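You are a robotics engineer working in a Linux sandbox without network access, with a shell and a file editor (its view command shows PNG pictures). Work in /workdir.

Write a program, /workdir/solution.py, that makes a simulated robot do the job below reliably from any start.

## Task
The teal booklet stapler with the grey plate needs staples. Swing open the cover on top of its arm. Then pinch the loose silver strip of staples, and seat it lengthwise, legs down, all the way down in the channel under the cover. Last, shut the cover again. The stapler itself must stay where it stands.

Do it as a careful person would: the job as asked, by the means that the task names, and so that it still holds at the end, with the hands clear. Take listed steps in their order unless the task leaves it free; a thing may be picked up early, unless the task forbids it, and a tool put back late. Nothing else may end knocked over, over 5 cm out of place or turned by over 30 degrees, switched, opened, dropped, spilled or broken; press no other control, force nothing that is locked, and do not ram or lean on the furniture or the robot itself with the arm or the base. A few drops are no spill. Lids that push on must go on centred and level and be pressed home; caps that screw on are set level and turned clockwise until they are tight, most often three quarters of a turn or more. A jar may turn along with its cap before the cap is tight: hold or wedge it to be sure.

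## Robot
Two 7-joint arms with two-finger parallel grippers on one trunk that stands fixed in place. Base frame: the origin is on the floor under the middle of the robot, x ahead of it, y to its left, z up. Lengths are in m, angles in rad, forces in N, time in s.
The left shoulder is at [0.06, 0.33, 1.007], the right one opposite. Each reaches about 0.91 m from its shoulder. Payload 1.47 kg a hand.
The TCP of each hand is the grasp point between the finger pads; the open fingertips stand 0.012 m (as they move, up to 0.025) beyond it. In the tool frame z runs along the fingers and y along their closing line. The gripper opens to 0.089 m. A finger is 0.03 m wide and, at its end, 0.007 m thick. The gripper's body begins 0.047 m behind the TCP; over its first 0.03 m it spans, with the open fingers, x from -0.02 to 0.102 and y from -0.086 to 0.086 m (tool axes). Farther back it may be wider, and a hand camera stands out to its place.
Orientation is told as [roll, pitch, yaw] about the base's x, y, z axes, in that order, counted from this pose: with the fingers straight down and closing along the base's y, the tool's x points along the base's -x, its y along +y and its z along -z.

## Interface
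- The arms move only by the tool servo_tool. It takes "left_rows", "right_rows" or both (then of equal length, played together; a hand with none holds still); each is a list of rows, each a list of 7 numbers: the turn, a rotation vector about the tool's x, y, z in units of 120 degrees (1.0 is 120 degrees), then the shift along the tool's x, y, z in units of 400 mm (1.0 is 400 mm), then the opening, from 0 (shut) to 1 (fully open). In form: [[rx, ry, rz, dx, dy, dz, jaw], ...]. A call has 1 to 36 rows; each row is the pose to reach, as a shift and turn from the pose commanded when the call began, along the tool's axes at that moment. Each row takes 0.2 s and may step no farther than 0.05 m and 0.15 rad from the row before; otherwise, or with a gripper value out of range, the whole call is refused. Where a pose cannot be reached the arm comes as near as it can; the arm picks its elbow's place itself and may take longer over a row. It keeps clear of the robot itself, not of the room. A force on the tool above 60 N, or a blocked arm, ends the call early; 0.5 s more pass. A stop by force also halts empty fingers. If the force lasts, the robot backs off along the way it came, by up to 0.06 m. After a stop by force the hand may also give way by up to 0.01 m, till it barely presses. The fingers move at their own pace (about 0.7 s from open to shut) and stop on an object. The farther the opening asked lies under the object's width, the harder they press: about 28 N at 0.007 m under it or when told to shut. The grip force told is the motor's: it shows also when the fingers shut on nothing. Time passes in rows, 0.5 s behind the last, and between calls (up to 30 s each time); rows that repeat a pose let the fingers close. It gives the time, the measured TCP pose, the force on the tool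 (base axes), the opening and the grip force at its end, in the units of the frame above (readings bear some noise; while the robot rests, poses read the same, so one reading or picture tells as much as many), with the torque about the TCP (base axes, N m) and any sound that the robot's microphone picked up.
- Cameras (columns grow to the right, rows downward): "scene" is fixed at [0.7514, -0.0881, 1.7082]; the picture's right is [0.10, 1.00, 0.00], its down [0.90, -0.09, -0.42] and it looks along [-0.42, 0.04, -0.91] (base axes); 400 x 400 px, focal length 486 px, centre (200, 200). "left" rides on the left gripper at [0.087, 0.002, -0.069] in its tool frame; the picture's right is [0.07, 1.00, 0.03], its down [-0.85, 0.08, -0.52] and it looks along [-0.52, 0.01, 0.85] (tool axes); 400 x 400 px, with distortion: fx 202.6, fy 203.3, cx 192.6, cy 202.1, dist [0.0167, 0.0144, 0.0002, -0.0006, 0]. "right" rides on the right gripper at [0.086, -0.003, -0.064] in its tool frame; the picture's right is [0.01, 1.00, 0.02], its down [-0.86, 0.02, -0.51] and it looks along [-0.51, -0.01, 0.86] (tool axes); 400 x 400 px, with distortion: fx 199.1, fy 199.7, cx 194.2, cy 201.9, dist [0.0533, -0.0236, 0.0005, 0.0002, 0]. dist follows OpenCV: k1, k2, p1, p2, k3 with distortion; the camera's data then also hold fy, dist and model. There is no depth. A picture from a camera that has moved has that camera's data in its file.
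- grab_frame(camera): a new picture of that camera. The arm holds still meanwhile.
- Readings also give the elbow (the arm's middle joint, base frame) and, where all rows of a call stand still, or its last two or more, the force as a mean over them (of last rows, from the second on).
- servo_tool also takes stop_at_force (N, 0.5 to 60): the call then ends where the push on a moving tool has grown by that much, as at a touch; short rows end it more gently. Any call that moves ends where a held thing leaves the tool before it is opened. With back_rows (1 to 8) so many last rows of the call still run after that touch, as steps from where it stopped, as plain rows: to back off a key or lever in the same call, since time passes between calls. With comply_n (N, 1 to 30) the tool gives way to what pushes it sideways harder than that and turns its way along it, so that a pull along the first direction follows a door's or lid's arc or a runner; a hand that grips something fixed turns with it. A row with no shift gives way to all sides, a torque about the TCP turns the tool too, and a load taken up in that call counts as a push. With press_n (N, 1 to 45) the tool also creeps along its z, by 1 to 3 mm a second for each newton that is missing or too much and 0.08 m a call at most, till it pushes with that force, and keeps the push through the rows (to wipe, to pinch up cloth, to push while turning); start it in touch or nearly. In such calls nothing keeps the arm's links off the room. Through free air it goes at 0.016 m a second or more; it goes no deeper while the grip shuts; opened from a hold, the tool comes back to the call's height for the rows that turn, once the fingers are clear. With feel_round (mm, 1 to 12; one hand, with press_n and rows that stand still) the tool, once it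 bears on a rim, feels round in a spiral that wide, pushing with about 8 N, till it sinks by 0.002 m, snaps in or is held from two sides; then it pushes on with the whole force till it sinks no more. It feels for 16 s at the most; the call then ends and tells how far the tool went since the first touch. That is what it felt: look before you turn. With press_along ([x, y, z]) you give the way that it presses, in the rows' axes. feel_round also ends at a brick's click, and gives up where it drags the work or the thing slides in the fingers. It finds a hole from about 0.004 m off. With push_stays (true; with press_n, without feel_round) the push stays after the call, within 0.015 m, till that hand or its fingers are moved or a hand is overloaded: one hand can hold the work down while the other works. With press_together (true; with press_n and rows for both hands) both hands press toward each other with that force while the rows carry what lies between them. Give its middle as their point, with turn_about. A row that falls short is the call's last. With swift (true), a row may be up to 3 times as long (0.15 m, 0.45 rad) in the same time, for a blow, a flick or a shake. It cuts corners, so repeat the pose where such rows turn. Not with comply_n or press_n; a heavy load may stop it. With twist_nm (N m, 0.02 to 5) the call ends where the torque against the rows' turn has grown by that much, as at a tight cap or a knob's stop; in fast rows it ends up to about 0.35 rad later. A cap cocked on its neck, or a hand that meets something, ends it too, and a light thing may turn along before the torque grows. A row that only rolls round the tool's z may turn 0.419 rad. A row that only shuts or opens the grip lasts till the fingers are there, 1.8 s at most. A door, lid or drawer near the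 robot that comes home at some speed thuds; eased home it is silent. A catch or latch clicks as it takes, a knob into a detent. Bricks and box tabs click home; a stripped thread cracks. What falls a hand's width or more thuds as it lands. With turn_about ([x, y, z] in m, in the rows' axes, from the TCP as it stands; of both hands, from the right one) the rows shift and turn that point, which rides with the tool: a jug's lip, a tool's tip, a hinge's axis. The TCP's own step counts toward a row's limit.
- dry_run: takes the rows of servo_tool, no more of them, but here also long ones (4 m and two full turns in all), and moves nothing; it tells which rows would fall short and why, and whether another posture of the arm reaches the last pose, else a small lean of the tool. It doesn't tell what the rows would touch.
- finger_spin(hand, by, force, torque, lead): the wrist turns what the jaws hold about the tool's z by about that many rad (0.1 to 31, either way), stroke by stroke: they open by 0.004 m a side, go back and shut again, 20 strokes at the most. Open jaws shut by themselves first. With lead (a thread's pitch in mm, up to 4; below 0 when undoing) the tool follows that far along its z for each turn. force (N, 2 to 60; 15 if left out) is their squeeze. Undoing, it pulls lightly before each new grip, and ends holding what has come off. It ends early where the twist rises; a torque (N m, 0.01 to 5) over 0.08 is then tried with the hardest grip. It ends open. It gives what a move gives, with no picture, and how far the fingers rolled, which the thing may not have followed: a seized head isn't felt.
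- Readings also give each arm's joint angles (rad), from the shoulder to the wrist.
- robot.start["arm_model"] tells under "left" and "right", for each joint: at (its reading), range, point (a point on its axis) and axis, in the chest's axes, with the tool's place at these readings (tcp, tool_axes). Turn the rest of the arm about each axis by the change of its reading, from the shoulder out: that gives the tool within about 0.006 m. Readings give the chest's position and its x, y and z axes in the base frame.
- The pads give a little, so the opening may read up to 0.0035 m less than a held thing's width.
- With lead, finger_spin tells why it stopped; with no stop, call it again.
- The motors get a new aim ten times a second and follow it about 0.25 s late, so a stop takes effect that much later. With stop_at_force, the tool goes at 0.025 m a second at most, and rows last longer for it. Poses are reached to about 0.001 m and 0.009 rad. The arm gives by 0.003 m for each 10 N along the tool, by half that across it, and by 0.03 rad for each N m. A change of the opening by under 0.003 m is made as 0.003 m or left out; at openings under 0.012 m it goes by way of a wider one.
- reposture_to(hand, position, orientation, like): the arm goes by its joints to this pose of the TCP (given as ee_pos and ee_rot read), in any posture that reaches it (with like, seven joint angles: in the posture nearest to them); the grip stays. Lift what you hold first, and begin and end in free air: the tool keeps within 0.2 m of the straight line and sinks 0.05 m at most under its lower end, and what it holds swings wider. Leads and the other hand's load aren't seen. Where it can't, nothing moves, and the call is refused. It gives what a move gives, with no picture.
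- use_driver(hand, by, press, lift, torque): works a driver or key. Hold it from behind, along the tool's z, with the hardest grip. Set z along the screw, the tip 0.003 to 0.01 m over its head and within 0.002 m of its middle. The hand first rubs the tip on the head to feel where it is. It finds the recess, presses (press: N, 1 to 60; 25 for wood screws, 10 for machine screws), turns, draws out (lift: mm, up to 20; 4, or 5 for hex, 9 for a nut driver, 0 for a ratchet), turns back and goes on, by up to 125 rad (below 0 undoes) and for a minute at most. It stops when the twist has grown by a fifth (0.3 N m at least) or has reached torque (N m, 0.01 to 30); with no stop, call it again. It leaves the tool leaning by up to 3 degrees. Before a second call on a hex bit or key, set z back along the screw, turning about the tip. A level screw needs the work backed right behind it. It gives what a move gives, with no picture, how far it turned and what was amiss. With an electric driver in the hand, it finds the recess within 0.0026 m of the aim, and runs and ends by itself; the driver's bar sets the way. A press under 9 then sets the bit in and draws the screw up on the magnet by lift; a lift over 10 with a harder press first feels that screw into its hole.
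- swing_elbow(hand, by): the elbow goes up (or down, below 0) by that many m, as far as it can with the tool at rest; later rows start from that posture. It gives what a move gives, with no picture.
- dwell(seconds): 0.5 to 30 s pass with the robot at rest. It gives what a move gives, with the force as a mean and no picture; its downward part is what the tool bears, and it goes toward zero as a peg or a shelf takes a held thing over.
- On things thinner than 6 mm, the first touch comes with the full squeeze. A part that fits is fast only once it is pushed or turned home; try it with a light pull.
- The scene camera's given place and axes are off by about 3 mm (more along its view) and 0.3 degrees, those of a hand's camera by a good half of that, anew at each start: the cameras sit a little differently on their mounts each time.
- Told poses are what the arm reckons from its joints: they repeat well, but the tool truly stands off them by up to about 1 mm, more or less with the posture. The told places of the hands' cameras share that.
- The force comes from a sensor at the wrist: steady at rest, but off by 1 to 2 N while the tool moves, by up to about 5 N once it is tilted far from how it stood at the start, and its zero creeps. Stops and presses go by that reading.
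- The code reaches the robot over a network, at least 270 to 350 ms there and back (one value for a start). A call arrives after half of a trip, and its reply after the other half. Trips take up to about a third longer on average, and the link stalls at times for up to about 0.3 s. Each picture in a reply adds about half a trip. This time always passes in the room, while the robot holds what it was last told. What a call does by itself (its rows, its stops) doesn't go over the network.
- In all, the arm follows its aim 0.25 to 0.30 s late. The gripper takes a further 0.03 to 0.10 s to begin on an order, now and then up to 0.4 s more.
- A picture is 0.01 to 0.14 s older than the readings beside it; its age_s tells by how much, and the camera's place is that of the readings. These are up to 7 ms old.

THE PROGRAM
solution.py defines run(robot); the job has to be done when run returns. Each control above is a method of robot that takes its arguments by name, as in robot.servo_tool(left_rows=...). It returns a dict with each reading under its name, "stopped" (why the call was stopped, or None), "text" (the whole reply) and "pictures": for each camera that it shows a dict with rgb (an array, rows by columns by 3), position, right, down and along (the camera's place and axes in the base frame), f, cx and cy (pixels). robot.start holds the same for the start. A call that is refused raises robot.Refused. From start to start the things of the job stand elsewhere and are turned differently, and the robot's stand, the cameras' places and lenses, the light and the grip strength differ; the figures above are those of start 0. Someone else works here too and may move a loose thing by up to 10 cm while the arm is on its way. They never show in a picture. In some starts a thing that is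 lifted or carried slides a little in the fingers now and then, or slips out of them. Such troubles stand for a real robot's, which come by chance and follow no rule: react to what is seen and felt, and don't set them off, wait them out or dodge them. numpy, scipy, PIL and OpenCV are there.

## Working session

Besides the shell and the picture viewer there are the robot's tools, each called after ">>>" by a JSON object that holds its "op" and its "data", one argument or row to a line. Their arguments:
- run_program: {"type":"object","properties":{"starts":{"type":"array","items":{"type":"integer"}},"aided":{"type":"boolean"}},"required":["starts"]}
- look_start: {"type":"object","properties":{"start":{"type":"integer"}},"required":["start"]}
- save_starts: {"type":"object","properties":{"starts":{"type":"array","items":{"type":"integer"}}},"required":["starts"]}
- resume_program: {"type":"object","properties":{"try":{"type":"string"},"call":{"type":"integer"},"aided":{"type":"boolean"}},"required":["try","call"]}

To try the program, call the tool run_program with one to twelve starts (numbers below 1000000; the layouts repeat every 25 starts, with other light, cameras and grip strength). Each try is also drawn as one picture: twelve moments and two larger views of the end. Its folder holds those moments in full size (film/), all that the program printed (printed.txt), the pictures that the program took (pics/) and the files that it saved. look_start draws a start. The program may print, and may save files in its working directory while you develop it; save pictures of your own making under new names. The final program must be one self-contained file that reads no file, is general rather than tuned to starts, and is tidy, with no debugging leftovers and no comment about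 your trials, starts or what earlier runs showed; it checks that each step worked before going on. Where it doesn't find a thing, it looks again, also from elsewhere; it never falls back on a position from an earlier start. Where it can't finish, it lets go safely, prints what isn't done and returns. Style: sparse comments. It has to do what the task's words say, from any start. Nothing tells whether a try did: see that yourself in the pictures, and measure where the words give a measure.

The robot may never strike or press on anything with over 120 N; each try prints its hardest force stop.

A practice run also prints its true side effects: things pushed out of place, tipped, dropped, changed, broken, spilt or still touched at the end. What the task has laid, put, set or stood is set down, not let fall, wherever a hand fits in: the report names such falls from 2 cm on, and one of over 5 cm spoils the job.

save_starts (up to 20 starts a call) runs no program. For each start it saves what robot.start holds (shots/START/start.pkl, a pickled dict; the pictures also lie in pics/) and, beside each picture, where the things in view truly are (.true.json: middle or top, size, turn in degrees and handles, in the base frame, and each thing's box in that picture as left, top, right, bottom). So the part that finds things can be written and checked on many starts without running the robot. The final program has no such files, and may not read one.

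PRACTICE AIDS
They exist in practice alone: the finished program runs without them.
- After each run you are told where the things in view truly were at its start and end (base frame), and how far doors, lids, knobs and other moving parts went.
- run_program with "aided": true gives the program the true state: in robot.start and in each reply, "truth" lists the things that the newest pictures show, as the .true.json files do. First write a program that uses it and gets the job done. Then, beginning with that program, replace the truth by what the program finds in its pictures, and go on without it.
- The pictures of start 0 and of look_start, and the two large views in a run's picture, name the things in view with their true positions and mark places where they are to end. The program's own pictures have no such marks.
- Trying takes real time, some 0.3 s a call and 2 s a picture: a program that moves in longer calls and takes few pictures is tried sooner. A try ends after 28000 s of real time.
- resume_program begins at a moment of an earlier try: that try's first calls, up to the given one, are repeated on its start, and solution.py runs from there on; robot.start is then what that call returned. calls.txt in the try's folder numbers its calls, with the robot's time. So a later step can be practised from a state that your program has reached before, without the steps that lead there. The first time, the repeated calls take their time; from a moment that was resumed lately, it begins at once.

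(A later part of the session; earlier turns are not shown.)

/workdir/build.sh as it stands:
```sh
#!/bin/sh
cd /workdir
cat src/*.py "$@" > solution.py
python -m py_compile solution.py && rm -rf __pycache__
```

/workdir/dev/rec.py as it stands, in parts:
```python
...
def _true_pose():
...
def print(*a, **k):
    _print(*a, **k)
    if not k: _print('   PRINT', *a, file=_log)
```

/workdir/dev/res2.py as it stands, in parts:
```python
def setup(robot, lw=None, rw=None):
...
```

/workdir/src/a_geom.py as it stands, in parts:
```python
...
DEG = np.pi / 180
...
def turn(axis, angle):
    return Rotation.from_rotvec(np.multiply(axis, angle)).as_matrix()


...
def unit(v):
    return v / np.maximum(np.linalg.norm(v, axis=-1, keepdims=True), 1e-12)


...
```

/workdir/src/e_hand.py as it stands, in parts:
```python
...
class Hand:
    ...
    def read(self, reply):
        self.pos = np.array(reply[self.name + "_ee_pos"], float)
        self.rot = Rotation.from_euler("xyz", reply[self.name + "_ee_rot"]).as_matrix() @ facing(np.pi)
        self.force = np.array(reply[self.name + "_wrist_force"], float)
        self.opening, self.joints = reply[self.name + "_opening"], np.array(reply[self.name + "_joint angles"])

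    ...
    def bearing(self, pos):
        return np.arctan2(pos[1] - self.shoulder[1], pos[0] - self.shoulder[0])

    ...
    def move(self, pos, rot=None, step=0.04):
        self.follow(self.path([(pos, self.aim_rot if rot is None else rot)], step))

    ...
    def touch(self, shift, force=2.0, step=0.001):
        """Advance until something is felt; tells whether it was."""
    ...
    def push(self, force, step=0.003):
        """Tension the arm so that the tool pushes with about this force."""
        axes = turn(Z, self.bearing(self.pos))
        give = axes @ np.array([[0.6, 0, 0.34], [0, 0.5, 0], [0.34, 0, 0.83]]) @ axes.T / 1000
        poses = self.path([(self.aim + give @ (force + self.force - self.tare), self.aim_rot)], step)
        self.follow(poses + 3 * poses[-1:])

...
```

>>> {"op": "run_program", "data": {
  "starts": [300,302,303,304,305,307,311,312,313,315,318,321]
}}

```text
start 300: the program ran to its end; ended at 266 s after 157 calls; force stops 0; side effects: none; picture: runs/099_start300/film.png
truly, at the start (base frame, m): stapler cover middle [0.576, -0.078, 0.885], turned to 16.0 degrees (shut 0.0, open 100.0); strip of staples middle [0.545, 0.081, 0.804], turned 35.0 degrees; stapler magazine top [0.594, -0.078, 0.848], turned 91.0 degrees; stapler arm middle [0.594, -0.078, 0.848], turned to -0.0 degrees (shut 0.0, open 11.0); book middle [0.593, -0.373, 0.901], turned -178.0 degrees
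truly, at the end (base frame, m): stapler cover middle [0.584, -0.078, 0.865], turned to -0.0 degrees (shut 0.0, open 100.0); strip of staples middle [80.638, 17.039, -99.996], turned 0.0 degrees; stapler magazine top [0.594, -0.078, 0.848], turned 90.0 degrees; book middle [0.593, -0.373, 0.901], turned -178.0 degrees
truly, parts that move: stapler cover turns from 0 (shut) to 100 (open) degrees: 16 at the start, -0 to 97.6 on the way, -0 at the end; stapler arm turns from 0 (shut) to 11 (open) degrees: -0 at the start, -0 to -0 on the way, -0 at the end; embosser lever turns from 0 (shut) to 20 (open) degrees: -0 at the start, -0 to -0 on the way, -0 at the end; postal scale tare button slides from 0 (shut) to 2 (open) mm: -0 at the start, -0 to -0 on the way, -0 at the end; tag punch lever turns from 0 (shut) to 22 (open) degrees: -0 at the start, -0 to -0 on the way, -0 at the end
The stapler is loaded and shut.

start 302: the program ran to its end; ended at 228 s after 136 calls; force stops 0; side effects: none; picture: runs/099_start302/film.png
truly, at the start (base frame, m): stapler cover middle [0.574, -0.035, 0.883], turned to 17.4 degrees (shut 0.0, open 100.0); strip of staples middle [0.562, 0.23, 0.8], turned -40.0 degrees; stapler magazine top [0.592, -0.032, 0.844], turned 98.0 degrees; stapler arm middle [0.592, -0.032, 0.843], turned to -0.0 degrees (shut 0.0, open 11.0); bottle of craft paint middle [0.64, -0.235, 0.847], turned -174.0 degrees; booklet stapler middle [0.623, -0.028, 0.828], turned 98.0 degrees
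truly, at the end (base frame, m): stapler cover middle [0.582, -0.033, 0.861], turned to -0.0 degrees (shut 0.0, open 100.0); strip of staples middle [78.098, 26.26, -100.0], turned -172.0 degrees; stapler magazine top [0.592, -0.032, 0.844], turned 98.0 degrees
truly, parts that move: stapler cover turns from 0 (shut) to 100 (open) degrees: 17.4 at the start, -0 to 97.6 on the way, -0 at the end; stapler arm turns from 0 (shut) to 11 (open) degrees: -0 at the start, -0 to -0 on the way, -0 at the end; postal scale tare button slides from 0 (shut) to 2 (open) mm: -0 at the start, -0 to -0 on the way, -0 at the end; tag punch lever turns from 0 (shut) to 22 (open) degrees: -0 at the start, -0 to -0 on the way, -0 at the end; embosser lever turns from 0 (shut) to 20 (open) degrees: -0 at the start, -0 to -0 on the way, -0 at the end
The stapler is loaded and shut.

start 303: the program ran to its end; ended at 207 s after 131 calls; force stops 0; side effects: none; picture: runs/099_start303/film.png
truly, at the start (base frame, m): stapler cover middle [0.502, 0.011, 0.869], turned to -0.0 degrees (shut 0.0, open 100.0); strip of staples middle [0.465, 0.22, 0.808], turned 164.0 degrees; stapler magazine top [0.511, 0.012, 0.852], turned 93.0 degrees; stapler arm middle [0.511, 0.012, 0.851], turned to -0.0 degrees (shut 0.0, open 11.0); booklet stapler middle [0.542, 0.013, 0.836], turned 93.0 degrees; tumbler middle [0.555, -0.251, 0.851], turned 178.0 degrees
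truly, at the end (base frame, m): stapler cover middle [0.502, 0.013, 0.869], turned to -0.0 degrees (shut 0.0, open 100.0); strip of staples middle [77.769, 27.05, -99.992], turned -177.0 degrees; stapler magazine top [0.512, 0.013, 0.852], turned 93.0 degrees; tumbler middle [0.555, -0.251, 0.851], turned 178.0 degrees
truly, parts that move: stapler cover turns from 0 (shut) to 100 (open) degrees: -0 at the start, -0 to 96.6 on the way, -0 at the end; stapler arm turns from 0 (shut) to 11 (open) degrees: -0 at the start, -0 to 0.5 on the way, -0 at the end; embosser lever turns from 0 (shut) to 20 (open) degrees: -0 at the start, -0 to -0 on the way, -0 at the end; tag punch lever turns from 0 (shut) to 22 (open) degrees: -0 at the start, -0 to -0 on the way, -0 at the end; postal scale tare button slides from 0 (shut) to 2 (open) mm: -0 at the start, -0 to -0 on the way, -0 at the end
The stapler is loaded and shut.

start 304: the program ran to its end; ended at 320 s after 180 calls; force stops 0; side effects: none; picture: runs/099_start304/film.png
truly, at the start (base frame, m): stapler cover middle [0.579, -0.121, 0.873], turned to -0.0 degrees (shut 0.0, open 100.0); strip of staples middle [0.656, 0.19, 0.812], turned -148.0 degrees; stapler magazine top [0.588, -0.121, 0.857], turned 88.0 degrees; stapler arm middle [0.588, -0.121, 0.856], turned to -0.0 degrees (shut 0.0, open 11.0); bottle of craft paint middle [0.582, 0.064, 0.86], turned 105.0 degrees
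truly, at the end (base frame, m): stapler cover middle [0.579, -0.121, 0.873], turned to -0.0 degrees (shut 0.0, open 100.0); strip of staples middle [81.304, 13.445, -99.988], turned 179.0 degrees; stapler magazine top [0.589, -0.121, 0.857], turned 88.0 degrees; book middle [0.631, 0.397, 0.92], turned 124.0 degrees
truly, parts that move: stapler cover turns from 0 (shut) to 100 (open) degrees: -0 at the start, -0 to 97.1 on the way, -0 at the end; stapler arm turns from 0 (shut) to 11 (open) degrees: -0 at the start, -0 to 0.5 on the way, -0 at the end; embosser lever turns from 0 (shut) to 20 (open) degrees: -0 at the start, -0 to -0 on the way, -0 at the end; postal scale tare button slides from 0 (shut) to 2 (open) mm: -0 at the start, -0 to -0 on the way, -0 at the end; tag punch lever turns from 0 (shut) to 22 (open) degrees: -0 at the start, -0 to -0 on the way, -0 at the end
The stapler is loaded and shut.

start 305: the program ran to its end; ended at 228 s after 130 calls; force stops 0; side effects: none; picture: runs/099_start305/film.png
truly, at the start (base frame, m): stapler cover middle [0.627, -0.083, 0.858], turned to -0.0 degrees (shut 0.0, open 100.0); strip of staples middle [0.606, 0.124, 0.797], turned -11.0 degrees; stapler magazine top [0.637, -0.084, 0.841], turned 84.0 degrees; bottle of craft paint middle [0.576, -0.266, 0.844], turned -79.0 degrees
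truly, at the end (base frame, m): stapler cover middle [0.624, -0.083, 0.858], turned to -0.0 degrees (shut 0.0, open 100.0); strip of staples middle [0.579, -0.076, 0.834], turned -5.0 degrees; stapler magazine top [0.634, -0.084, 0.841], turned 84.0 degrees; bottle of craft paint middle [0.576, -0.266, 0.844], turned -79.0 degrees
truly, parts that move: stapler cover turns from 0 (shut) to 100 (open) degrees: -0 at the start, -0 to 94.6 on the way, -0 at the end; stapler arm turns from 0 (shut) to 11 (open) degrees: -0 at the start, -0 to -0 on the way, -0 at the end; postal scale tare button slides from 0 (shut) to 2 (open) mm: -0 at the start, -0 to -0 on the way, -0 at the end; tag punch lever turns from 0 (shut) to 22 (open) degrees: -0 at the start, -0 to -0 on the way, -0 at the end; embosser lever turns from 0 (shut) to 20 (open) degrees: -0 at the start, -0 to -0 on the way, -0 at the end; bag sealer time dial turns from -90 (shut) to 90 (open) degrees: -90 at the start, -90 to -90 on the way, -90 at the end
The stapler is loaded and shut.

start 307: the program ran to its end; ended at 614 s after 390 calls; force stops 0; side effects: none; picture: runs/099_start307/film.png
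truly, at the start (base frame, m): stapler cover middle [0.58, -0.116, 0.854], turned to -0.0 degrees (shut 0.0, open 100.0); strip of staples middle [0.805, -0.081, 0.793], turned 126.0 degrees; stapler magazine top [0.589, -0.115, 0.838], turned 93.0 degrees; can of dog food middle [0.627, 0.166, 0.844], turned -99.0 degrees; stapler arm middle [0.589, -0.115, 0.837], turned to -0.0 degrees (shut 0.0, open 11.0); booklet stapler middle [0.62, -0.114, 0.821], turned 93.0 degrees
truly, at the end (base frame, m): stapler cover middle [0.578, -0.095, 0.854], turned to -0.0 degrees (shut 0.0, open 100.0); strip of staples middle [0.805, -0.081, 0.793], turned 126.0 degrees; stapler magazine top [0.588, -0.095, 0.838], turned 87.0 degrees
truly, parts that move: stapler cover turns from 0 (shut) to 100 (open) degrees: -0 at the start, -0 to 0.1 on the way, -0 at the end; stapler arm turns from 0 (shut) to 11 (open) degrees: -0 at the start, -0 to -0 on the way, -0 at the end; postal scale tare button slides from 0 (shut) to 2 (open) mm: -0 at the start, -0 to -0 on the way, -0 at the end; embosser lever turns from 0 (shut) to 20 (open) degrees: -0 at the start, -0 to -0 on the way, -0 at the end; tag punch lever turns from 0 (shut) to 22 (open) degrees: -0 at the start, -0 to -0 on the way, -0 at the end
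Could not open the cover: stopped in row 6 (left hand): the arm was blocked; the commanded pose is now the measured one.
Could not open the cover: stopped in row 6 (left hand): the arm was blocked (hand on something outside); the commanded pose is now the measured one.
Could not open the cover: stopped in row 6 (left hand): the arm was blocked; the commanded pose is now the measured one.
Could not open the cover: stopped in row 6 (left hand): the arm was blocked; the commanded pose is now the measured one.
Could not open the cover: stopped in row 6 (left hand): the arm was blocked; the commanded pose is now the measured one.
Not done: open the cover, seat the strip, shut the cover.

start 311: the program ran to its end; ended at 891 s after 470 calls; force stops 0; side effects: none; picture: runs/099_start311/film.png
truly, at the start (base frame, m): stapler cover middle [0.58, -0.014, 0.864], turned to -0.0 degrees (shut 0.0, open 100.0); strip of staples middle [0.526, 0.299, 0.803], turned -11.0 degrees; stapler magazine top [0.589, -0.011, 0.848], turned 110.0 degrees; stapler arm middle [0.589, -0.011, 0.847], turned to -0.0 degrees (shut 0.0, open 11.0)
truly, at the end (base frame, m): stapler cover middle [0.58, -0.014, 0.864], turned to -0.0 degrees (shut 0.0, open 100.0); strip of staples middle [78.031, 26.486, -99.997], turned -160.0 degrees; stapler magazine top [0.589, -0.011, 0.848], turned 110.0 degrees
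truly, parts that move: stapler cover turns from 0 (shut) to 100 (open) degrees: -0 at the start, -0 to 96.7 on the way, -0 at the end; stapler arm turns from 0 (shut) to 11 (open) degrees: -0 at the start, -0 to -0 on the way, -0 at the end; postal scale tare button slides from 0 (shut) to 2 (open) mm: -0 at the start, -0 to -0 on the way, -0 at the end; tag punch lever turns from 0 (shut) to 22 (open) degrees: -0 at the start, -0 to -0 on the way, -0 at the end; embosser lever turns from 0 (shut) to 20 (open) degrees: -0 at the start, -0 to -0 on the way, -0 at the end
Could not seat the strip: the arm does not reach.
The strip slipped from the fingers.
The stapler is loaded and shut.

start 312: the program ran to its end; ended at 588 s after 356 calls; force stops 0; side effects: none; picture: runs/099_start312/film.png
truly, at the start (base frame, m): stapler cover middle [0.519, -0.014, 0.88], turned to 11.3 degrees (shut 0.0, open 100.0); strip of staples middle [0.728, -0.127, 0.804], turned -99.0 degrees; stapler magazine top [0.533, -0.019, 0.848], turned 69.0 degrees; stapler arm middle [0.533, -0.019, 0.848], turned to -0.0 degrees (shut 0.0, open 11.0)
truly, at the end (base frame, m): stapler cover middle [0.43, 0.02, 0.925], turned to 92.9 degrees (shut 0.0, open 100.0); strip of staples middle [0.636, -0.082, 0.816], turned -61.0 degrees; stapler magazine top [0.53, -0.018, 0.848], turned 69.0 degrees
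truly, parts that move: stapler cover turns from 0 (shut) to 100 (open) degrees: 11.3 at the start, 10.6 to 92.9 on the way, 92.9 at the end; stapler arm turns from 0 (shut) to 11 (open) degrees: -0 at the start, -0 to -0 on the way, -0 at the end; embosser lever turns from 0 (shut) to 20 (open) degrees: -0 at the start, -0 to -0 on the way, -0 at the end; tag punch lever turns from 0 (shut) to 22 (open) degrees: -0 at the start, -0 to -0 on the way, -0 at the end; postal scale tare button slides from 0 (shut) to 2 (open) mm: -0 at the start, -0 to -0 on the way, -0 at the end; badge press ram slides from 0 (shut) to 31 (open) mm: -0 at the start, -0 to -0 on the way, -0 at the end; badge press die slides from 0 (shut) to 90 (open) mm: 0 at the start, 0 to 0 on the way, 0 at the end
Could not seat the strip: the arm does not reach.
Could not seat the strip: the strip was not found.
Could not seat the strip: the strip was not found.
Could not seat the strip: the strip was not found.
Could not seat the strip: the strip was not found.
Could not seat the strip: the strip was not found.
Not done: seat the strip, shut the cover.

start 313: the program ran to its end; ended at 219 s after 128 calls; force stops 0; side effects: none; picture: runs/099_start313/film.png
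truly, at the start (base frame, m): stapler cover middle [0.528, 0.032, 0.884], turned to 15.4 degrees (shut 0.0, open 100.0); strip of staples middle [0.607, 0.326, 0.803], turned -89.0 degrees; stapler magazine top [0.545, 0.033, 0.847], turned 92.0 degrees; bottle of craft paint middle [0.483, 0.249, 0.848], turned 151.0 degrees
truly, at the end (base frame, m): stapler cover middle [0.531, 0.034, 0.864], turned to -0.0 degrees (shut 0.0, open 100.0); strip of staples middle [0.485, 0.034, 0.839], turned -177.0 degrees; stapler magazine top [0.54, 0.035, 0.847], turned 92.0 degrees; book middle [0.477, 0.514, 0.901], turned 100.0 degrees; bottle of craft paint middle [0.483, 0.249, 0.848], turned 151.0 degrees
truly, parts that move: stapler cover turns from 0 (shut) to 100 (open) degrees: 15.4 at the start, -0 to 98.2 on the way, -0 at the end; stapler arm turns from 0 (shut) to 11 (open) degrees: -0 at the start, -0 to 2.1 on the way, -0 at the end; embosser lever turns from 0 (shut) to 20 (open) degrees: -0 at the start, -0 to -0 on the way, -0 at the end; postal scale tare button slides from 0 (shut) to 2 (open) mm: -0 at the start, -0 to -0 on the way, -0 at the end; tag punch lever turns from 0 (shut) to 22 (open) degrees: -0 at the start, -0 to -0 on the way, -0 at the end
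The stapler is loaded and shut.

start 315: the program ran to its end; ended at 289 s after 166 calls; force stops 0; side effects: none; picture: runs/099_start315/film.png
truly, at the start (base frame, m): stapler cover middle [0.526, -0.033, 0.867], turned to -0.0 degrees (shut 0.0, open 100.0); strip of staples middle [0.488, 0.298, 0.806], turned 23.0 degrees; stapler magazine top [0.535, -0.033, 0.85], turned 89.0 degrees; can of dog food middle [0.54, 0.196, 0.857], turned 58.0 degrees; stapler arm middle [0.535, -0.033, 0.849], turned to -0.0 degrees (shut 0.0, open 11.0)
truly, at the end (base frame, m): stapler cover middle [0.526, -0.033, 0.867], turned to -0.0 degrees (shut 0.0, open 100.0); strip of staples middle [79.509, 21.455, -99.994], turned -2.0 degrees; stapler magazine top [0.536, -0.033, 0.85], turned 89.0 degrees; can of dog food middle [0.54, 0.196, 0.857], turned 58.0 degrees
truly, parts that move: stapler cover turns from 0 (shut) to 100 (open) degrees: -0 at the start, -0 to 96.7 on the way, -0 at the end; stapler arm turns from 0 (shut) to 11 (open) degrees: -0 at the start, -0 to -0 on the way, -0 at the end; embosser lever turns from 0 (shut) to 20 (open) degrees: -0 at the start, -0 to -0 on the way, -0 at the end; tag punch lever turns from 0 (shut) to 22 (open) degrees: -0 at the start, -0 to -0 on the way, -0 at the end; postal scale tare button slides from 0 (shut) to 2 (open) mm: -0 at the start, -0 to -0 on the way, -0 at the end
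The strip slipped from the fingers.
The stapler is loaded and shut.

start 318: the program ran to its end; ended at 265 s after 151 calls; force stops 0; side effects: none; picture: runs/099_start318/film.png
truly, at the start (base frame, m): stapler cover middle [0.573, -0.08, 0.887], turned to 12.2 degrees (shut 0.0, open 100.0); strip of staples middle [0.704, 0.177, 0.81], turned 16.0 degrees; stapler magazine top [0.588, -0.082, 0.854], turned 82.0 degrees; bottle of leather dye middle [0.587, 0.108, 0.886], turned 78.0 degrees; stapler arm middle [0.588, -0.082, 0.854], turned to -0.0 degrees (shut 0.0, open 11.0)
truly, at the end (base frame, m): stapler cover middle [0.578, -0.081, 0.871], turned to -0.0 degrees (shut 0.0, open 100.0); strip of staples middle [80.974, 15.266, -99.99], turned -8.0 degrees; stapler magazine top [0.588, -0.082, 0.854], turned 82.0 degrees
truly, parts that move: stapler cover turns from 0 (shut) to 100 (open) degrees: 12.2 at the start, -0 to 99.8 on the way, -0 at the end; stapler arm turns from 0 (shut) to 11 (open) degrees: -0 at the start, -0 to -0 on the way, -0 at the end; embosser lever turns from 0 (shut) to 20 (open) degrees: -0 at the start, -0 to -0 on the way, -0 at the end; postal scale tare button slides from 0 (shut) to 2 (open) mm: -0 at the start, -0 to -0 on the way, -0 at the end; tag punch lever turns from 0 (shut) to 22 (open) degrees: -0 at the start, -0 to -0 on the way, -0 at the end
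The stapler is loaded and shut.

start 321: the program ran to its end; ended at 250 s after 139 calls; force stops 0; side effects: none; picture: runs/099_start321/film.png
truly, at the start (base frame, m): stapler cover middle [0.537, -0.201, 0.876], turned to 8.4 degrees (shut 0.0, open 100.0); strip of staples middle [0.706, 0.11, 0.804], turned 176.0 degrees; stapler magazine top [0.55, -0.2, 0.849], turned 97.0 degrees; stapler arm middle [0.55, -0.2, 0.848], turned to -0.0 degrees (shut 0.0, open 11.0)
truly, at the end (base frame, m): stapler cover middle [0.538, -0.201, 0.865], turned to -0.0 degrees (shut 0.0, open 100.0); stapler magazine top [0.548, -0.2, 0.849], turned 97.0 degrees; bottle of craft paint middle [0.481, -0.416, 0.85], turned -106.0 degrees; mug middle [0.59, 0.302, 0.849], turned 0.0 degrees; stapler arm middle [0.548, -0.2, 0.848], turned to -0.0 degrees (shut 0.0, open 11.0)
truly, parts that move: stapler cover turns from 0 (shut) to 100 (open) degrees: 8.4 at the start, -0 to 95 on the way, -0 at the end; stapler arm turns from 0 (shut) to 11 (open) degrees: -0 at the start, -0 to 9.2 on the way, -0 at the end; embosser lever turns from 0 (shut) to 20 (open) degrees: -0 at the start, -0 to -0 on the way, -0 at the end; postal scale tare button slides from 0 (shut) to 2 (open) mm: -0 at the start, -0 to -0 on the way, -0 at the end; tag punch lever turns from 0 (shut) to 22 (open) degrees: -0 at the start, -0 to -0 on the way, -0 at the end; sharpener shavings drawer slides from 0 (shut) to 70 (open) mm: 0 at the start, 0 to 0 on the way, 0 at the end
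The stapler is loaded and shut.
```

```bash
cd /workdir; cat dev/sh.py; python dev/sh.py 099_start307 'push|PRINT|fit|touch|grip' 1 110 | cut -c1-260
```

```text
import sys,re,os
# usage: sh.py run pattern [first last]
L=open(f'/workdir/runs/{sys.argv[1]}/log.txt').read().split('\n')
pat=sys.argv[2] if len(sys.argv)>2 else '.'; a,b=(map(int,sys.argv[3:5]) if len(sys.argv)>4 else (29,9999))
n=0; last=''
for l in L:
    if l and l[0].isdigit(): n=int(l.split()[0])
    if not(a<=n<=b and re.search(pat,l)): continue
    l=re.sub(r' +',' ',l).replace('[ ','[').replace(' ]',']')
    l=re.sub(r'^(\d+) t(\d+)\.\d (\S*/)?(\w+/\w+)',r'\1 t\2 \4',l).replace('grab_frame','').replace('the force on the tool changed by as much as was asked','force')
    l=re.sub(r'; the command.*','',l); l=re.sub(r' ## (hardest|stops so)[^#]*',' ',l)
    if 'Q' not in os.environ: l=re.sub(r' q[-\d,]+','',l)
    m=re.search(r' strip[@\[].*tilt\d+',l)
    if m:
        if m.group()==last: l=l.replace(last,'')
        last=m.group()
    print(l)
 fit [503.3 -118.7 838.5 3.3 -0.3] d [3. -3.3 -5.5 -0.7 -1.3] ag 0.87 
 fit [502.9 -119.8 838.1 3.1 -0.3] d [-0.5 -1.1 -0.4 -0.2 0.] ag 0.74 
42 t63 hold_plate/touch l13 p[678.9 -69.7 826.9] f[-0.3 -0.2 1.2] op0.0000 ## stopped in row 10 (left hand): force
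49 t74 swing_up/push l6 p[678.4 -68.9 826.7] f[-0.7 -0.2 6.2] op0.0000
50 t77 swing_up/push l7 p[677.9 -68.7 826.5] f[2.2 -1.6 13.9] op0.0000
51 t79 swing_up/push l7 p[677.4 -68.6 826.2] f[-1.1 -0.4 24.7] op0.0000
52 t81 swing_up/push l6 p[677.1 -68.4 826.] f[-0.4 -1. 31.1] op0.0000
 fit [503.5 -120.1 838. 3.3 -0.7] d [0.6 -0.2 -0.1 0.3 -0.5] ag 0.80 
55 t86 swing_up/grip r1 p[631.2 -112.7 878.] f[-0.3 -0.6 4.5] op0.0321
56 t87 pull_catch/push r5 p[631.3 -112.7 878.2] f[-3.9 -1. -6.5] op0.0321
57 t89 pull_catch/push r5 p[631.4 -112.6 878.2] f[2.8 0.3 -6.] op0.0321
58 t91 pull_catch/push r4 p[631.2 -112.5 878.2] f[-0.8 0.8 -5.4] op0.0321
59 t93 pull_catch/push r5 p[631.1 -112.4 878.5] f[0. -2. -13.1] op0.0321
60 t95 pull_catch/push r4 p[630.7 -112.3 878.5] f[2.7 0.2 -12.6] op0.0321
61 t96 pull_catch/push r5 p[630.4 -112.2 878.7] f[1.6 0.7 -16.] op0.0321
62 t98 pull_catch/push r4 p[630.5 -112.2 878.8] f[0.4 -1.5 -18.1] op0.0321
63 t101 pull_catch/push l6 p[676. -68.4 825.7] f[0.2 -0.6 0.1] op0.0000 ## stopped in row 6 (left hand): the arm was blocked
 PRINT Could not open the cover: stopped in row 6 (left hand): the arm was blocked
64 t103 withdraw/grip r1 p[631.9 -110.7 879.1] f[-0.6 -0.4 1.4] op0.0444 
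 fit [504.6 -116. 838.3 2.9 -0.4] d [-0.8 -0.6 -3.7 -1.1 -0.4] ag 0.86 
```

View /workdir/runs/099_start307/film.png

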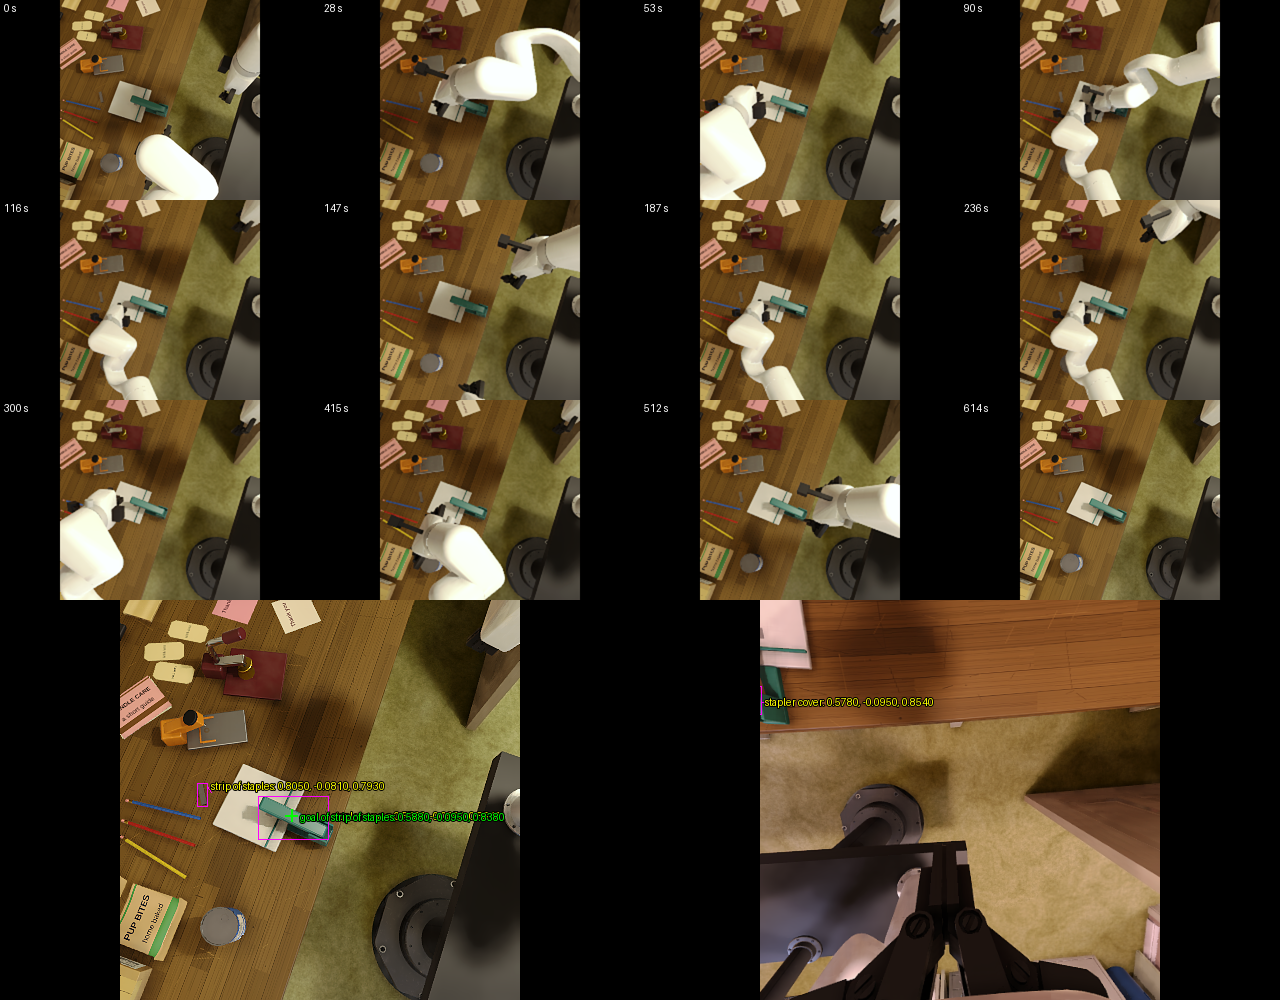

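```bash
cd /workdir; Q=1 python dev/sh.py 099_start307 'push|PRINT|touch|grip' 110 260 | cut -c1-200; grep -h "blocked" runs/0[5-9]*/log.txt | cut -c1-220 | sed 's/  */ /g' | tail -40
```

```text
120 t187 hold_plate/touch l13 p[680.2 -66.7 826.9] f[0.2 -0.2 1.1] op0.0000 q12,55,22,70,16,44,31 ## stopped in row 10 (left hand): force
130 t203 pry_catch/touch r13 p[661.1 -143. 855.5] f[-1.4 -1.1 -0.4] op0.0000 q30,48,-41,93,92,88,-144 ## stopped in row 6 (right hand): force
131 t205 pull_catch/push l6 p[679.8 -66.3 826.8] f[0.1 -0.6 6.4] op0.0000 q12,54,23,71,16,43,30 
132 t207 pull_catch/push l6 p[679.7 -66.3 826.5] f[-0.6 0.7 14.9] op0.0000 q11,54,23,72,17,41,29 
133 t210 pull_catch/push l8 p[679.2 -66. 826.1] f[1.1 -1.3 24.9] op0.0000 q11,53,24,74,17,39,28 
134 t211 pull_catch/push l5 p[678.9 -65.8 825.8] f[0. -1. 30.5] op0.0000 q10,53,24,75,17,38,28 
135 t213 pull_catch/push r5 p[661. -142.2 855.5] f[-3.3 -2.8 -4.7] op0.0000 q30,48,-41,92,91,88,-144 
136 t215 pull_catch/push r4 p[660.9 -142.3 855.7] f[0.7 0.2 -9.4] op0.0000 q30,48,-41,93,91,88,-144 
137 t217 pull_catch/push r4 p[660.9 -142.3 855.8] f[-0.7 0. -11.6] op0.0000 q30,48,-41,93,91,88,-144 
138 t218 pull_catch/push r4 p[660.9 -142.3 855.8] f[0.9 -1.8 -12.4] op0.0000 q30,48,-41,93,91,88,-144 
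139 t220 pull_catch/push r4 p[661. -142. 856.] f[0.4 -0.5 -14.2] op0.0000 q30,48,-41,93,91,88,-144 
140 t222 pull_catch/push r4 p[660.9 -142. 856.1] f[0.3 -2.2 -18.4] op0.0000 q30,48,-41,93,91,88,-144 
141 t223 pull_catch/push r4 p[660.7 -143.5 857.5] f[0.5 -2.4 -19.7] op0.0000 q30,47,-41,93,91,88,-144 
142 t226 pull_catch/push l6 p[677.8 -64.4 825.9] f[-0.3 0.3 1.1] op0.0000 q10,52,24,76,18,37,27 ## stopped in row 6 (left hand): the arm was blocked (hand on something outside)
 PRINT Could not open the cover: stopped in row 6 (left hand): the arm was blocked (hand on something outside)
201 t311 hold_plate/touch l13 p[680.6 -63.7 826.8] f[0. 0. 0.7] op0.0000 q7,57,30,69,7,44,33 ## stopped in row 9 (left hand): force
210 t325 pry_catch/touch r13 p[657.7 -138.5 854.6] f[-1.6 -0.8 -0.1] op0.0000 q4,39,-5,96,74,68,-142 ## stopped in row 6 (right hand): force
211 t328 pull_catch/push l6 p[680.4 -63.4 826.7] f[0.9 -1.2 6.6] op0.0000 q7,57,30,70,7,43,33 
212 t330 pull_catch/push l6 p[680.2 -63.3 826.5] f[0.4 -0.1 14.] op0.0000 q6,56,31,71,8,42,32 
213 t332 pull_catch/push l8 p[679.4 -63.1 826.2] f[1.4 -2.3 24.6] op0.0000 q6,56,31,73,8,40,31 
214 t334 pull_catch/push l6 p[679.2 -63. 826.] f[-0.4 -1.6 30.9] op0.0000 q5,56,32,74,8,39,31 
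215 t336 pull_catch/push r5 p[658.1 -138.3 854.8] f[-3.2 -2.5 -4.6] op0.0000 q4,39,-5,96,74,68,-142 
216 t338 pull_catch/push r4 p[658. -138.4 854.9] f[1.5 0. -7.3] op0.0000 q4,39,-5,96,74,68,-142 
217 t339 pull_catch/push r4 p[658.6 -138.4 855.4] f[-3. -1.4 -13.3] op0.0000 q4,39,-5,96,73,68,-142 
218 t341 pull_catch/push r5 p[658.5 -138.4 855.3] f[2.4 -0.9 -11.6] op0.0000 q4,39,-5,96,74,67,-142 
219 t343 pull_catch/push r5 p[658.4 -138.3 855.5] f[1.7 -1.1 -15.1] op0.0000 q4,39,-5,96,74,67,-142 
220 t345 pull_catch/push r4 p[658.3 -138.3 855.6] f[0.6 -1.1 -17.8] op0.0000 q4,39,-5,96,73,68,-142 
221 t346 pull_catch/push r4 p[658.2 -137.7 856.1] f[2. -0.2 -20.] op0.0000 q5,39,-5,96,73,67,-141 
222 t349 pull_catch/push l6 p[679.1 -62.7 825.9] f[0.2 -0.3 0.9] op0.0000 q5,55,32,75,9,38,30 ## stopped in row 6 (left hand): the arm was blocked
 PRINT Could not open the cover: stopped in row 6 (left hand): the arm was blocked
19 t42.2 push r6 p[634.9 31.1 875.5] f[-5.6 -2.2 15.5] op0.0321 q26,32,13,98,-65,35,93 cov-0 arm5 strip[664 309 807] yaw-22 tilt0 ## stops so far: 1 ## stopped in row 6 (right hand): the arm was blocked; the commanded p
34 t56.3 open_cover/hold_plate/touch l13 p[685.4 -44. 852.2] f[ 0.4 -0.3 0.1] op0.0000 q5,52,28,73,12,44,26 cov-0 strip[774 -47 795] yaw103 tilt0 ## the left forearm leant on something, up to 63 N ## hardest press of b
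71 t119.2 open_cover/pry_catch/hold_plate/touch l13 p[686.3 -38.5 857.4] f[ 0.9 -0.7 0.5] op0.0000 q-8,61,51,73,-16,45,41 cov-0 strip[774 -47 795] yaw103 tilt0 ## the left forearm leant on something, up to 63 N ## harde
161 t379.0 seat_strip/reach_strip/hover/travel r4 p[603.1 70.3 848.3] f[-0.5 -0.3 0. ] op0.0720 q18,34,19,103,-142,15,136 cov97 strip[605 71 805] yaw-60 tilt90 ## the right wrist leant on something, up to 30 N ## stop
63 t101.1 open_cover/swing_up/pull_catch/push l6 p[676. -68.4 825.7] f[ 0.2 -0.6 0.1] op0.0000 q8,53,28,78,13,35,29 ## stops so far: 1 ## stopped in row 6 (left hand): the arm was blocked; the commanded pose is now the
 PRINT Could not open the cover: stopped in row 6 (left hand): the arm was blocked; the commanded pose is now the measured one.
142 t226.3 open_cover/pry_catch/pull_catch/push l6 p[677.8 -64.4 825.9] f[-0.3 0.3 1.1] op0.0000 q10,52,24,76,18,37,27 ## stops so far: 2 ## stopped in row 6 (left hand): the arm was blocked (hand on something outside)
 PRINT Could not open the cover: stopped in row 6 (left hand): the arm was blocked (hand on something outside); the commanded pose is now the measured one.
222 t349.3 open_cover/pry_catch/pull_catch/push l6 p[679.1 -62.7 825.9] f[ 0.2 -0.3 0.9] op0.0000 q5,55,32,75,9,38,30 ## stops so far: 3 ## stopped in row 6 (left hand): the arm was blocked; the commanded pose is now th
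 PRINT Could not open the cover: stopped in row 6 (left hand): the arm was blocked; the commanded pose is now the measured one.
300 t470.7 open_cover/pry_catch/pull_catch/push l6 p[678.6 -62. 825.8] f[0.3 0.2 0.4] op0.0000 q13,52,19,74,24,41,20 ## stops so far: 4 ## stopped in row 6 (left hand): the arm was blocked; the commanded pose is now the
 PRINT Could not open the cover: stopped in row 6 (left hand): the arm was blocked; the commanded pose is now the measured one.
376 t590.5 open_cover/pry_catch/pull_catch/push l6 p[678.3 -59.7 825.9] f[ 0.7 -0.3 0.6] op0.0000 q10,53,23,74,19,41,21 ## stops so far: 5 ## stopped in row 6 (left hand): the arm was blocked; the commanded pose is now 
 PRINT Could not open the cover: stopped in row 6 (left hand): the arm was blocked; the commanded pose is now the measured one.
```

```bash
cd /workdir; grep -l "press_n" dev/* src_v*/* runs/*/*.py 2>/dev/null | head -20; python - <<'E'
import glob,re
import numpy as np
res={}
for d in sorted(glob.glob('runs/0[4-9]*')):
    try: L=open(d+'/log.txt').read().split('\n')
    except: continue
    best=0;hold=0
    for l in L:
        if 'pull_catch' in l:
            m=re.search(r' f\[([^\]]*)\]',l)
            if m:
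                f=list(map(float,m[1].split())); best=max(best,-f[2]); hold=max(hold,f[2])
    if best: res.setdefault(int(d.split('start')[1]),[]).append((round(best),round(hold),'P' if any('pry' in l for l in L) else ''))
for k in sorted(res): print(k,res[k][-3:])
E
```

```text
0 [(7, 0, '')]
1 [(5, 0, '')]
4 [(14, 0, '')]
5 [(16, 33, '')]
6 [(4, 0, ''), (4, 0, '')]
7 [(8, 3, '')]
8 [(2, 0, ''), (7, 0, '')]
9 [(14, 0, ''), (14, 0, '')]
10 [(3, 0, '')]
12 [(4, 0, '')]
13 [(5, 0, '')]
14 [(5, 0, '')]
15 [(1, 1, '')]
16 [(5, 0, '')]
17 [(7, 2, 'P'), (7, 1, '')]
18 [(3, 0, '')]
19 [(5, 0, ''), (4, 0, '')]
20 [(5, 0, ''), (4, 0, '')]
21 [(2, 0, '')]
22 [(10, 0, '')]
23 [(5, 0, '')]
24 [(5, 0, '')]
47 [(5, 33, '')]
300 [(3, 0, '')]
302 [(5, 0, '')]
303 [(6, 2, '')]
304 [(13, 0, '')]
305 [(9, 2, '')]
307 [(21, 31, 'P')]
311 [(6, 0, '')]
312 [(6, 0, '')]
313 [(5, 0, '')]
315 [(7, 0, '')]
318 [(2, 0, '')]
321 [(6, 0, '')]
```

```bash
cd /workdir; python - <<'E'
import glob,re
import numpy as np
res={}
for d in sorted(glob.glob('runs/0*')):
    try: L=open(d+'/log.txt').read().split('\n')
    except: continue
    best=0;pull=0
    for l in L:
        m=re.search(r' f\[([^\]]*)\]',l)
        if m and 'push' in l:
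            f=list(map(float,m[1].split()))
            if 'shut_cover' in l: best=max(best,f[2])
            else: pull=max(pull,-f[2])
    if best or pull: res.setdefault(int(d.split('start')[1]),[]).append((d[5:8],round(pull),round(best)))
for k in sorted(res): print(k,res[k][-4:])
E
grep -il "press_n\|push_stays" -r runs/*/calls.txt dev | head; head -5 runs/099_start307/calls.txt
```

```text
0 [('070', 6, 30), ('089', 7, 22)]
1 [('096', 5, 12)]
2 [('057', 4, 31)]
3 [('057', 4, 33)]
4 [('070', 11, 27), ('092', 14, 12)]
5 [('070', 15, 30), ('089', 16, 15)]
6 [('070', 5, 34), ('092', 4, 0), ('095', 4, 11)]
7 [('070', 8, 0), ('089', 8, 16)]
8 [('070', 6, 30), ('092', 2, 27), ('095', 7, 27)]
9 [('070', 21, 30), ('092', 14, 20), ('096', 14, 19)]
10 [('096', 3, 9)]
11 [('054', 7, 28), ('059', 6, 30)]
12 [('070', 3, 40), ('092', 4, 38)]
13 [('092', 5, 9)]
14 [('096', 5, 6)]
15 [('092', 1, 12)]
16 [('096', 5, 7)]
17 [('070', 6, 28), ('092', 7, 0), ('095', 7, 7)]
18 [('092', 3, 26)]
19 [('070', 4, 0), ('092', 5, 0), ('096', 4, 0)]
20 [('070', 5, 33), ('089', 5, 16), ('096', 4, 8)]
21 [('070', 3, 30), ('092', 2, 26)]
22 [('092', 10, 10)]
23 [('096', 5, 10)]
24 [('096', 5, 0)]
28 [('059', 7, 32), ('066', 6, 0)]
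47 [('096', 5, 0)]
300 [('099', 3, 8)]
302 [('099', 5, 5)]
303 [('099', 6, 12)]
304 [('099', 13, 15)]
305 [('099', 9, 11)]
307 [('099', 21, 0)]
311 [('099', 6, 6)]
312 [('099', 6, 0)]
313 [('099', 5, 17)]
315 [('099', 7, 8)]
318 [('099', 2, 8)]
321 [('099', 6, 30)]
1 2.3 s servo_tool
2 8.2 s servo_tool
3 8.6 s grab_frame
4 9.0 s grab_frame
5 11.6 s servo_tool
```

```bash
cd /workdir; cat > dev/x20.py <<'E'
def run(robot):
    robot, job = setup(robot); H = job.low; H.width = 0.0; H.tare = np.zeros(3)
    for f in (7, 14, 22, 28, 30, 32, 34, 36, 38, 40, 42, 44, 46, 48, 50):
        try: H.push(-f * Z)
        except Setback as e: print(f, e); break
        print(f, H.force, np.round(1000 * (H.aim - H.pos), 1), np.round(Rotation.from_matrix(H.rot @ H.aim_rot.T).as_rotvec() / DEG, 1))
    H.move(H.aim + 0.005 * Z); H.touch(-0.01 * Z, force=3)
    p0 = _true_pose()
    row = [0, 0, 0, 0, 0, 0, 0]
    axes = turn(Z, H.bearing(H.pos))
    way = unit(axes @ [-0.34, 0, -0.83]) @ H.aim_rot
    for f in (20, 35, 45, 45):
        r = robot.servo_tool(left_rows=[row] * 15, press_n=f, push_stays=True, press_along=way.tolist())
        H.read(r); print(f, H.force, H.pos, r['stopped'], [l for l in r['text'].split('\n') if not l.startswith(('left', 'right', 'chest', 'time'))])
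    robot.grab_frame(camera='right'); print(p0, _true_pose())
E
./build.sh dev/rec.py dev/res2.py dev/x20.py
```

```text
(no output)
```

>>> {"op": "resume_program", "data": {
  "try": "099_start307",
  "call": 48,
  "aided": true
}}

```text
start 307: the program ran to its end; ended at 111 s after 17 calls; force stops 0; side effects: stapler is still touched; picture: runs/100_start307/film.png
truly, at the start (base frame, m): stapler cover middle [0.58, -0.116, 0.854], turned to -0.0 degrees (shut 0.0, open 100.0); strip of staples middle [0.805, -0.081, 0.793], turned 126.0 degrees; stapler magazine top [0.589, -0.115, 0.838], turned 93.0 degrees; can of dog food middle [0.627, 0.166, 0.844], turned -99.0 degrees; stapler arm middle [0.589, -0.115, 0.837], turned to -0.0 degrees (shut 0.0, open 11.0); booklet stapler middle [0.62, -0.114, 0.821], turned 93.0 degrees
truly, at the end (base frame, m): stapler cover middle [0.581, -0.114, 0.854], turned to -0.0 degrees (shut 0.0, open 100.0); strip of staples middle [0.805, -0.081, 0.793], turned 126.0 degrees; stapler magazine top [0.591, -0.113, 0.838], turned 93.0 degrees; booklet stapler middle [0.622, -0.112, 0.821], turned 93.0 degrees; stapler arm middle [0.591, -0.113, 0.837], turned to -0.0 degrees (shut 0.0, open 11.0); pencil middle [0.876, -0.016, 0.794], turned 7.0 degrees; pencil middle [0.862, 0.038, 0.794], turned 2.0 degrees; pencil middle [0.849, 0.092, 0.794], turned -10.0 degrees; can of dog food middle [0.627, 0.166, 0.844], turned -99.0 degrees; tag punch middle [0.861, -0.228, 0.815], turned -61.0 degrees; tag punch lever middle [0.894, -0.21, 0.851], turned to -0.0 degrees (shut 0.0, open 22.0); treat pouch middle [0.801, 0.222, 0.795]; seal embosser middle [0.836, -0.405, 0.815], turned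 -76.0 degrees; embosser lever middle [0.861, -0.399, 0.886], turned to -0.0 degrees (shut 0.0, open 20.0); treat pouch middle [0.946, 0.227, 0.795]; folded booklet middle [1.051, -0.227, 0.793], turned -119.0 degrees
truly, parts that move: stapler cover turns from 0 (shut) to 100 (open) degrees: -0 at the start, -0 to -0 on the way, -0 at the end; stapler arm turns from 0 (shut) to 11 (open) degrees: -0 at the start, -0 to -0 on the way, -0 at the end; postal scale tare button slides from 0 (shut) to 2 (open) mm: -0 at the start, -0 to -0 on the way, -0 at the end; embosser lever turns from 0 (shut) to 20 (open) degrees: -0 at the start, -0 to -0 on the way, -0 at the end; tag punch lever turns from 0 (shut) to 22 (open) degrees: -0 at the start, -0 to -0 on the way, -0 at the end
7 [ 0.7 -1.3  4.8] [-1.3  0.9 -5. ] [-0.3 -0.5 -0.1]
14 [ 0.4 -0.5 12.4] [ -3.3   1.7 -12. ] [-0.6 -1.1  0. ]
22 [-1.2 -0.8 20.8] [ -5.6   3.  -19.7] [-1.  -1.8 -0. ]
28 [ 1.2 -1.7 26. ] [ -8.    3.8 -25.5] [-1.3 -2.5  0. ]
30 [ 1.5 -1.  28.1] [ -8.1   3.7 -28.2] [-1.3 -2.7  0. ]
32 [-1.4  0.8 31.9] [ -8.2   3.8 -30.7] [-1.4 -2.8  0. ]
34 [-0.4 -0.2 33.4] [ -9.6   4.6 -33. ] [-1.6 -3.1  0.1]
36 stopped in row 4 (left hand): the arm was blocked (hand on something outside); the commanded pose is now the measured one
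20 [-0.1 -1.4 21.4] [ 0.676  -0.0677  0.8255] None ['stops so far: 1']
35 [ 0.2 -0.6  0.7] [ 0.6761 -0.0668  0.8248] stopped in row 15 (left hand): the arm was blocked (hand on something outside); the commanded pose is now the measured one ['stops so far: 2', 'stopped in row 15 (left hand): the arm was blocked (hand on something outside); the commanded pose is now the measured one']
45 [-0.6  1.1  3.3] [ 0.6753 -0.0653  0.8235] stopped in row 15 (left hand): the arm was blocked (hand on something outside); the commanded pose is now the measured one ['stops so far: 3', 'stopped in row 15 (left hand): the arm was blocked (hand on something outside); the commanded pose is now the measured one']
45 [-0.3  1.4  4. ] [ 0.6766 -0.0639  0.8231] stopped in row 15 (left hand): the arm was blocked (hand on something outside); the commanded pose is now the measured one ['stops so far: 4', 'stopped in row 15 (left hand): the arm was blocked (hand on something outside); the commanded pose is now the measured one']
[ 0.503 -0.12   0.838  0.054 -0.   ] [ 0.505  -0.117   0.838   0.0462 -0.    ]
```

```bash
cd /workdir; python dev/sh.py 099_start312 'PRINT|near|afar|touch|grip|drag|short|grasp|arrived' 60 175 | cut -c1-240
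```

```text
61 t99 swing_up/grip r1 p[399.1 30.9 995.6] f[0.2 0.4 -0.1] op0.0496
 arrived right slew -33 room 416 off [-1.6 0.2 -0.3]
 arrived left slew -17 room 219 off [0.1 -0.4 -0.2]
 arrived left slew -14 room 404 off [0.1 0. 0.3]
 arrived right slew -19 room 46 off [-0.5 -1. -1.1]
 near r0.03 0.88 [728.8 -128.7 804.3] 81 legs down
 arrived right slew -17 room 32 off [-0.7 -0.8 -0.7]
 near r0.02 0.84 [728.8 -129.2 804.3] 81 legs down
 grasp right merit 3.33 heading -9 lean 45 chan 0.92
94 t150 lift_strip/touch r19 p[724.8 -129.1 825.3] f[0.3 0.3 0.5] op0.0636 ## stopped in row 16 (right hand): force
96 t153 lift_strip/grip r1 p[724.7 -129. 828.3] f[0.2 0.3 0.] op0.0521
101 t159 lay_in/travel dry_run ## right hand would fall short: row 1, 2, 3, 4, 5, 6 (row 1: joint 3 at its end (1 is at the shoulder); short by 0.012 m and 0.087 rad; another posture of the arm reaches the last pose)
102 t159 hover/travel dry_run ## right hand would fall short: row 2, 3, 4, 5, 6, 7, 8, 9, 10 (row 2: joint 3 at its end (1 is at the shoulder); short by 0.016 m and 0.105 rad; another posture of the arm reaches the last pose)
 PRINT Could not seat the strip: the arm does not reach.
103 t166 withdraw/touch r36 p[635.4 -80.3 857.7] f[0.4 -0.3 0.5] op0.0521 ## stopped in row 25 (right hand): force
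104 t167 withdraw/grip r1 p[636.2 -81.3 858.7] f[2.1 -1.1 1.7] op0.0636
 arrived right slew -24 room 415 off [0.9 -0.3 1.1]
 afar [('0.53', [808.0, 66.0, 804.0], 156), ('0.53', [860.0, 60.0, 804.0], 156), ('0.44', [814.0, -222.0, 804.0], 168), ('0.43', [716.0, -550.0, 804.0], 88)]
 arrived left slew -15 room 403 off [0.2 0.2 0.2]
 arrived right slew -4 room 41 off [-1.8 0.5 -0.1]
 near r0.03 -0.10 [723.3 -143.5 803.6] 89 on its side
 arrived right slew 7 room 87 off [-1.4 0.5 -1.4]
 near r0.13 0.21 [650.4 -80.2 814.1] 118 on its side
 arrived right slew 40 room 65 off [-0.5 -0.4 1.2]
 near r0.03 0.18 [742.8 -544.5 803.6] 176 legs down
 arrived right slew 19 room 72 off [-0.2 0.4 -0.5]
 near r0.13 0.19 [805. -615.6 803.6] 85 legs down
 PRINT Could not seat the strip: the strip was not found.
 arrived right slew 32 room 416 off [-0.7 -0.1 0.2]
```

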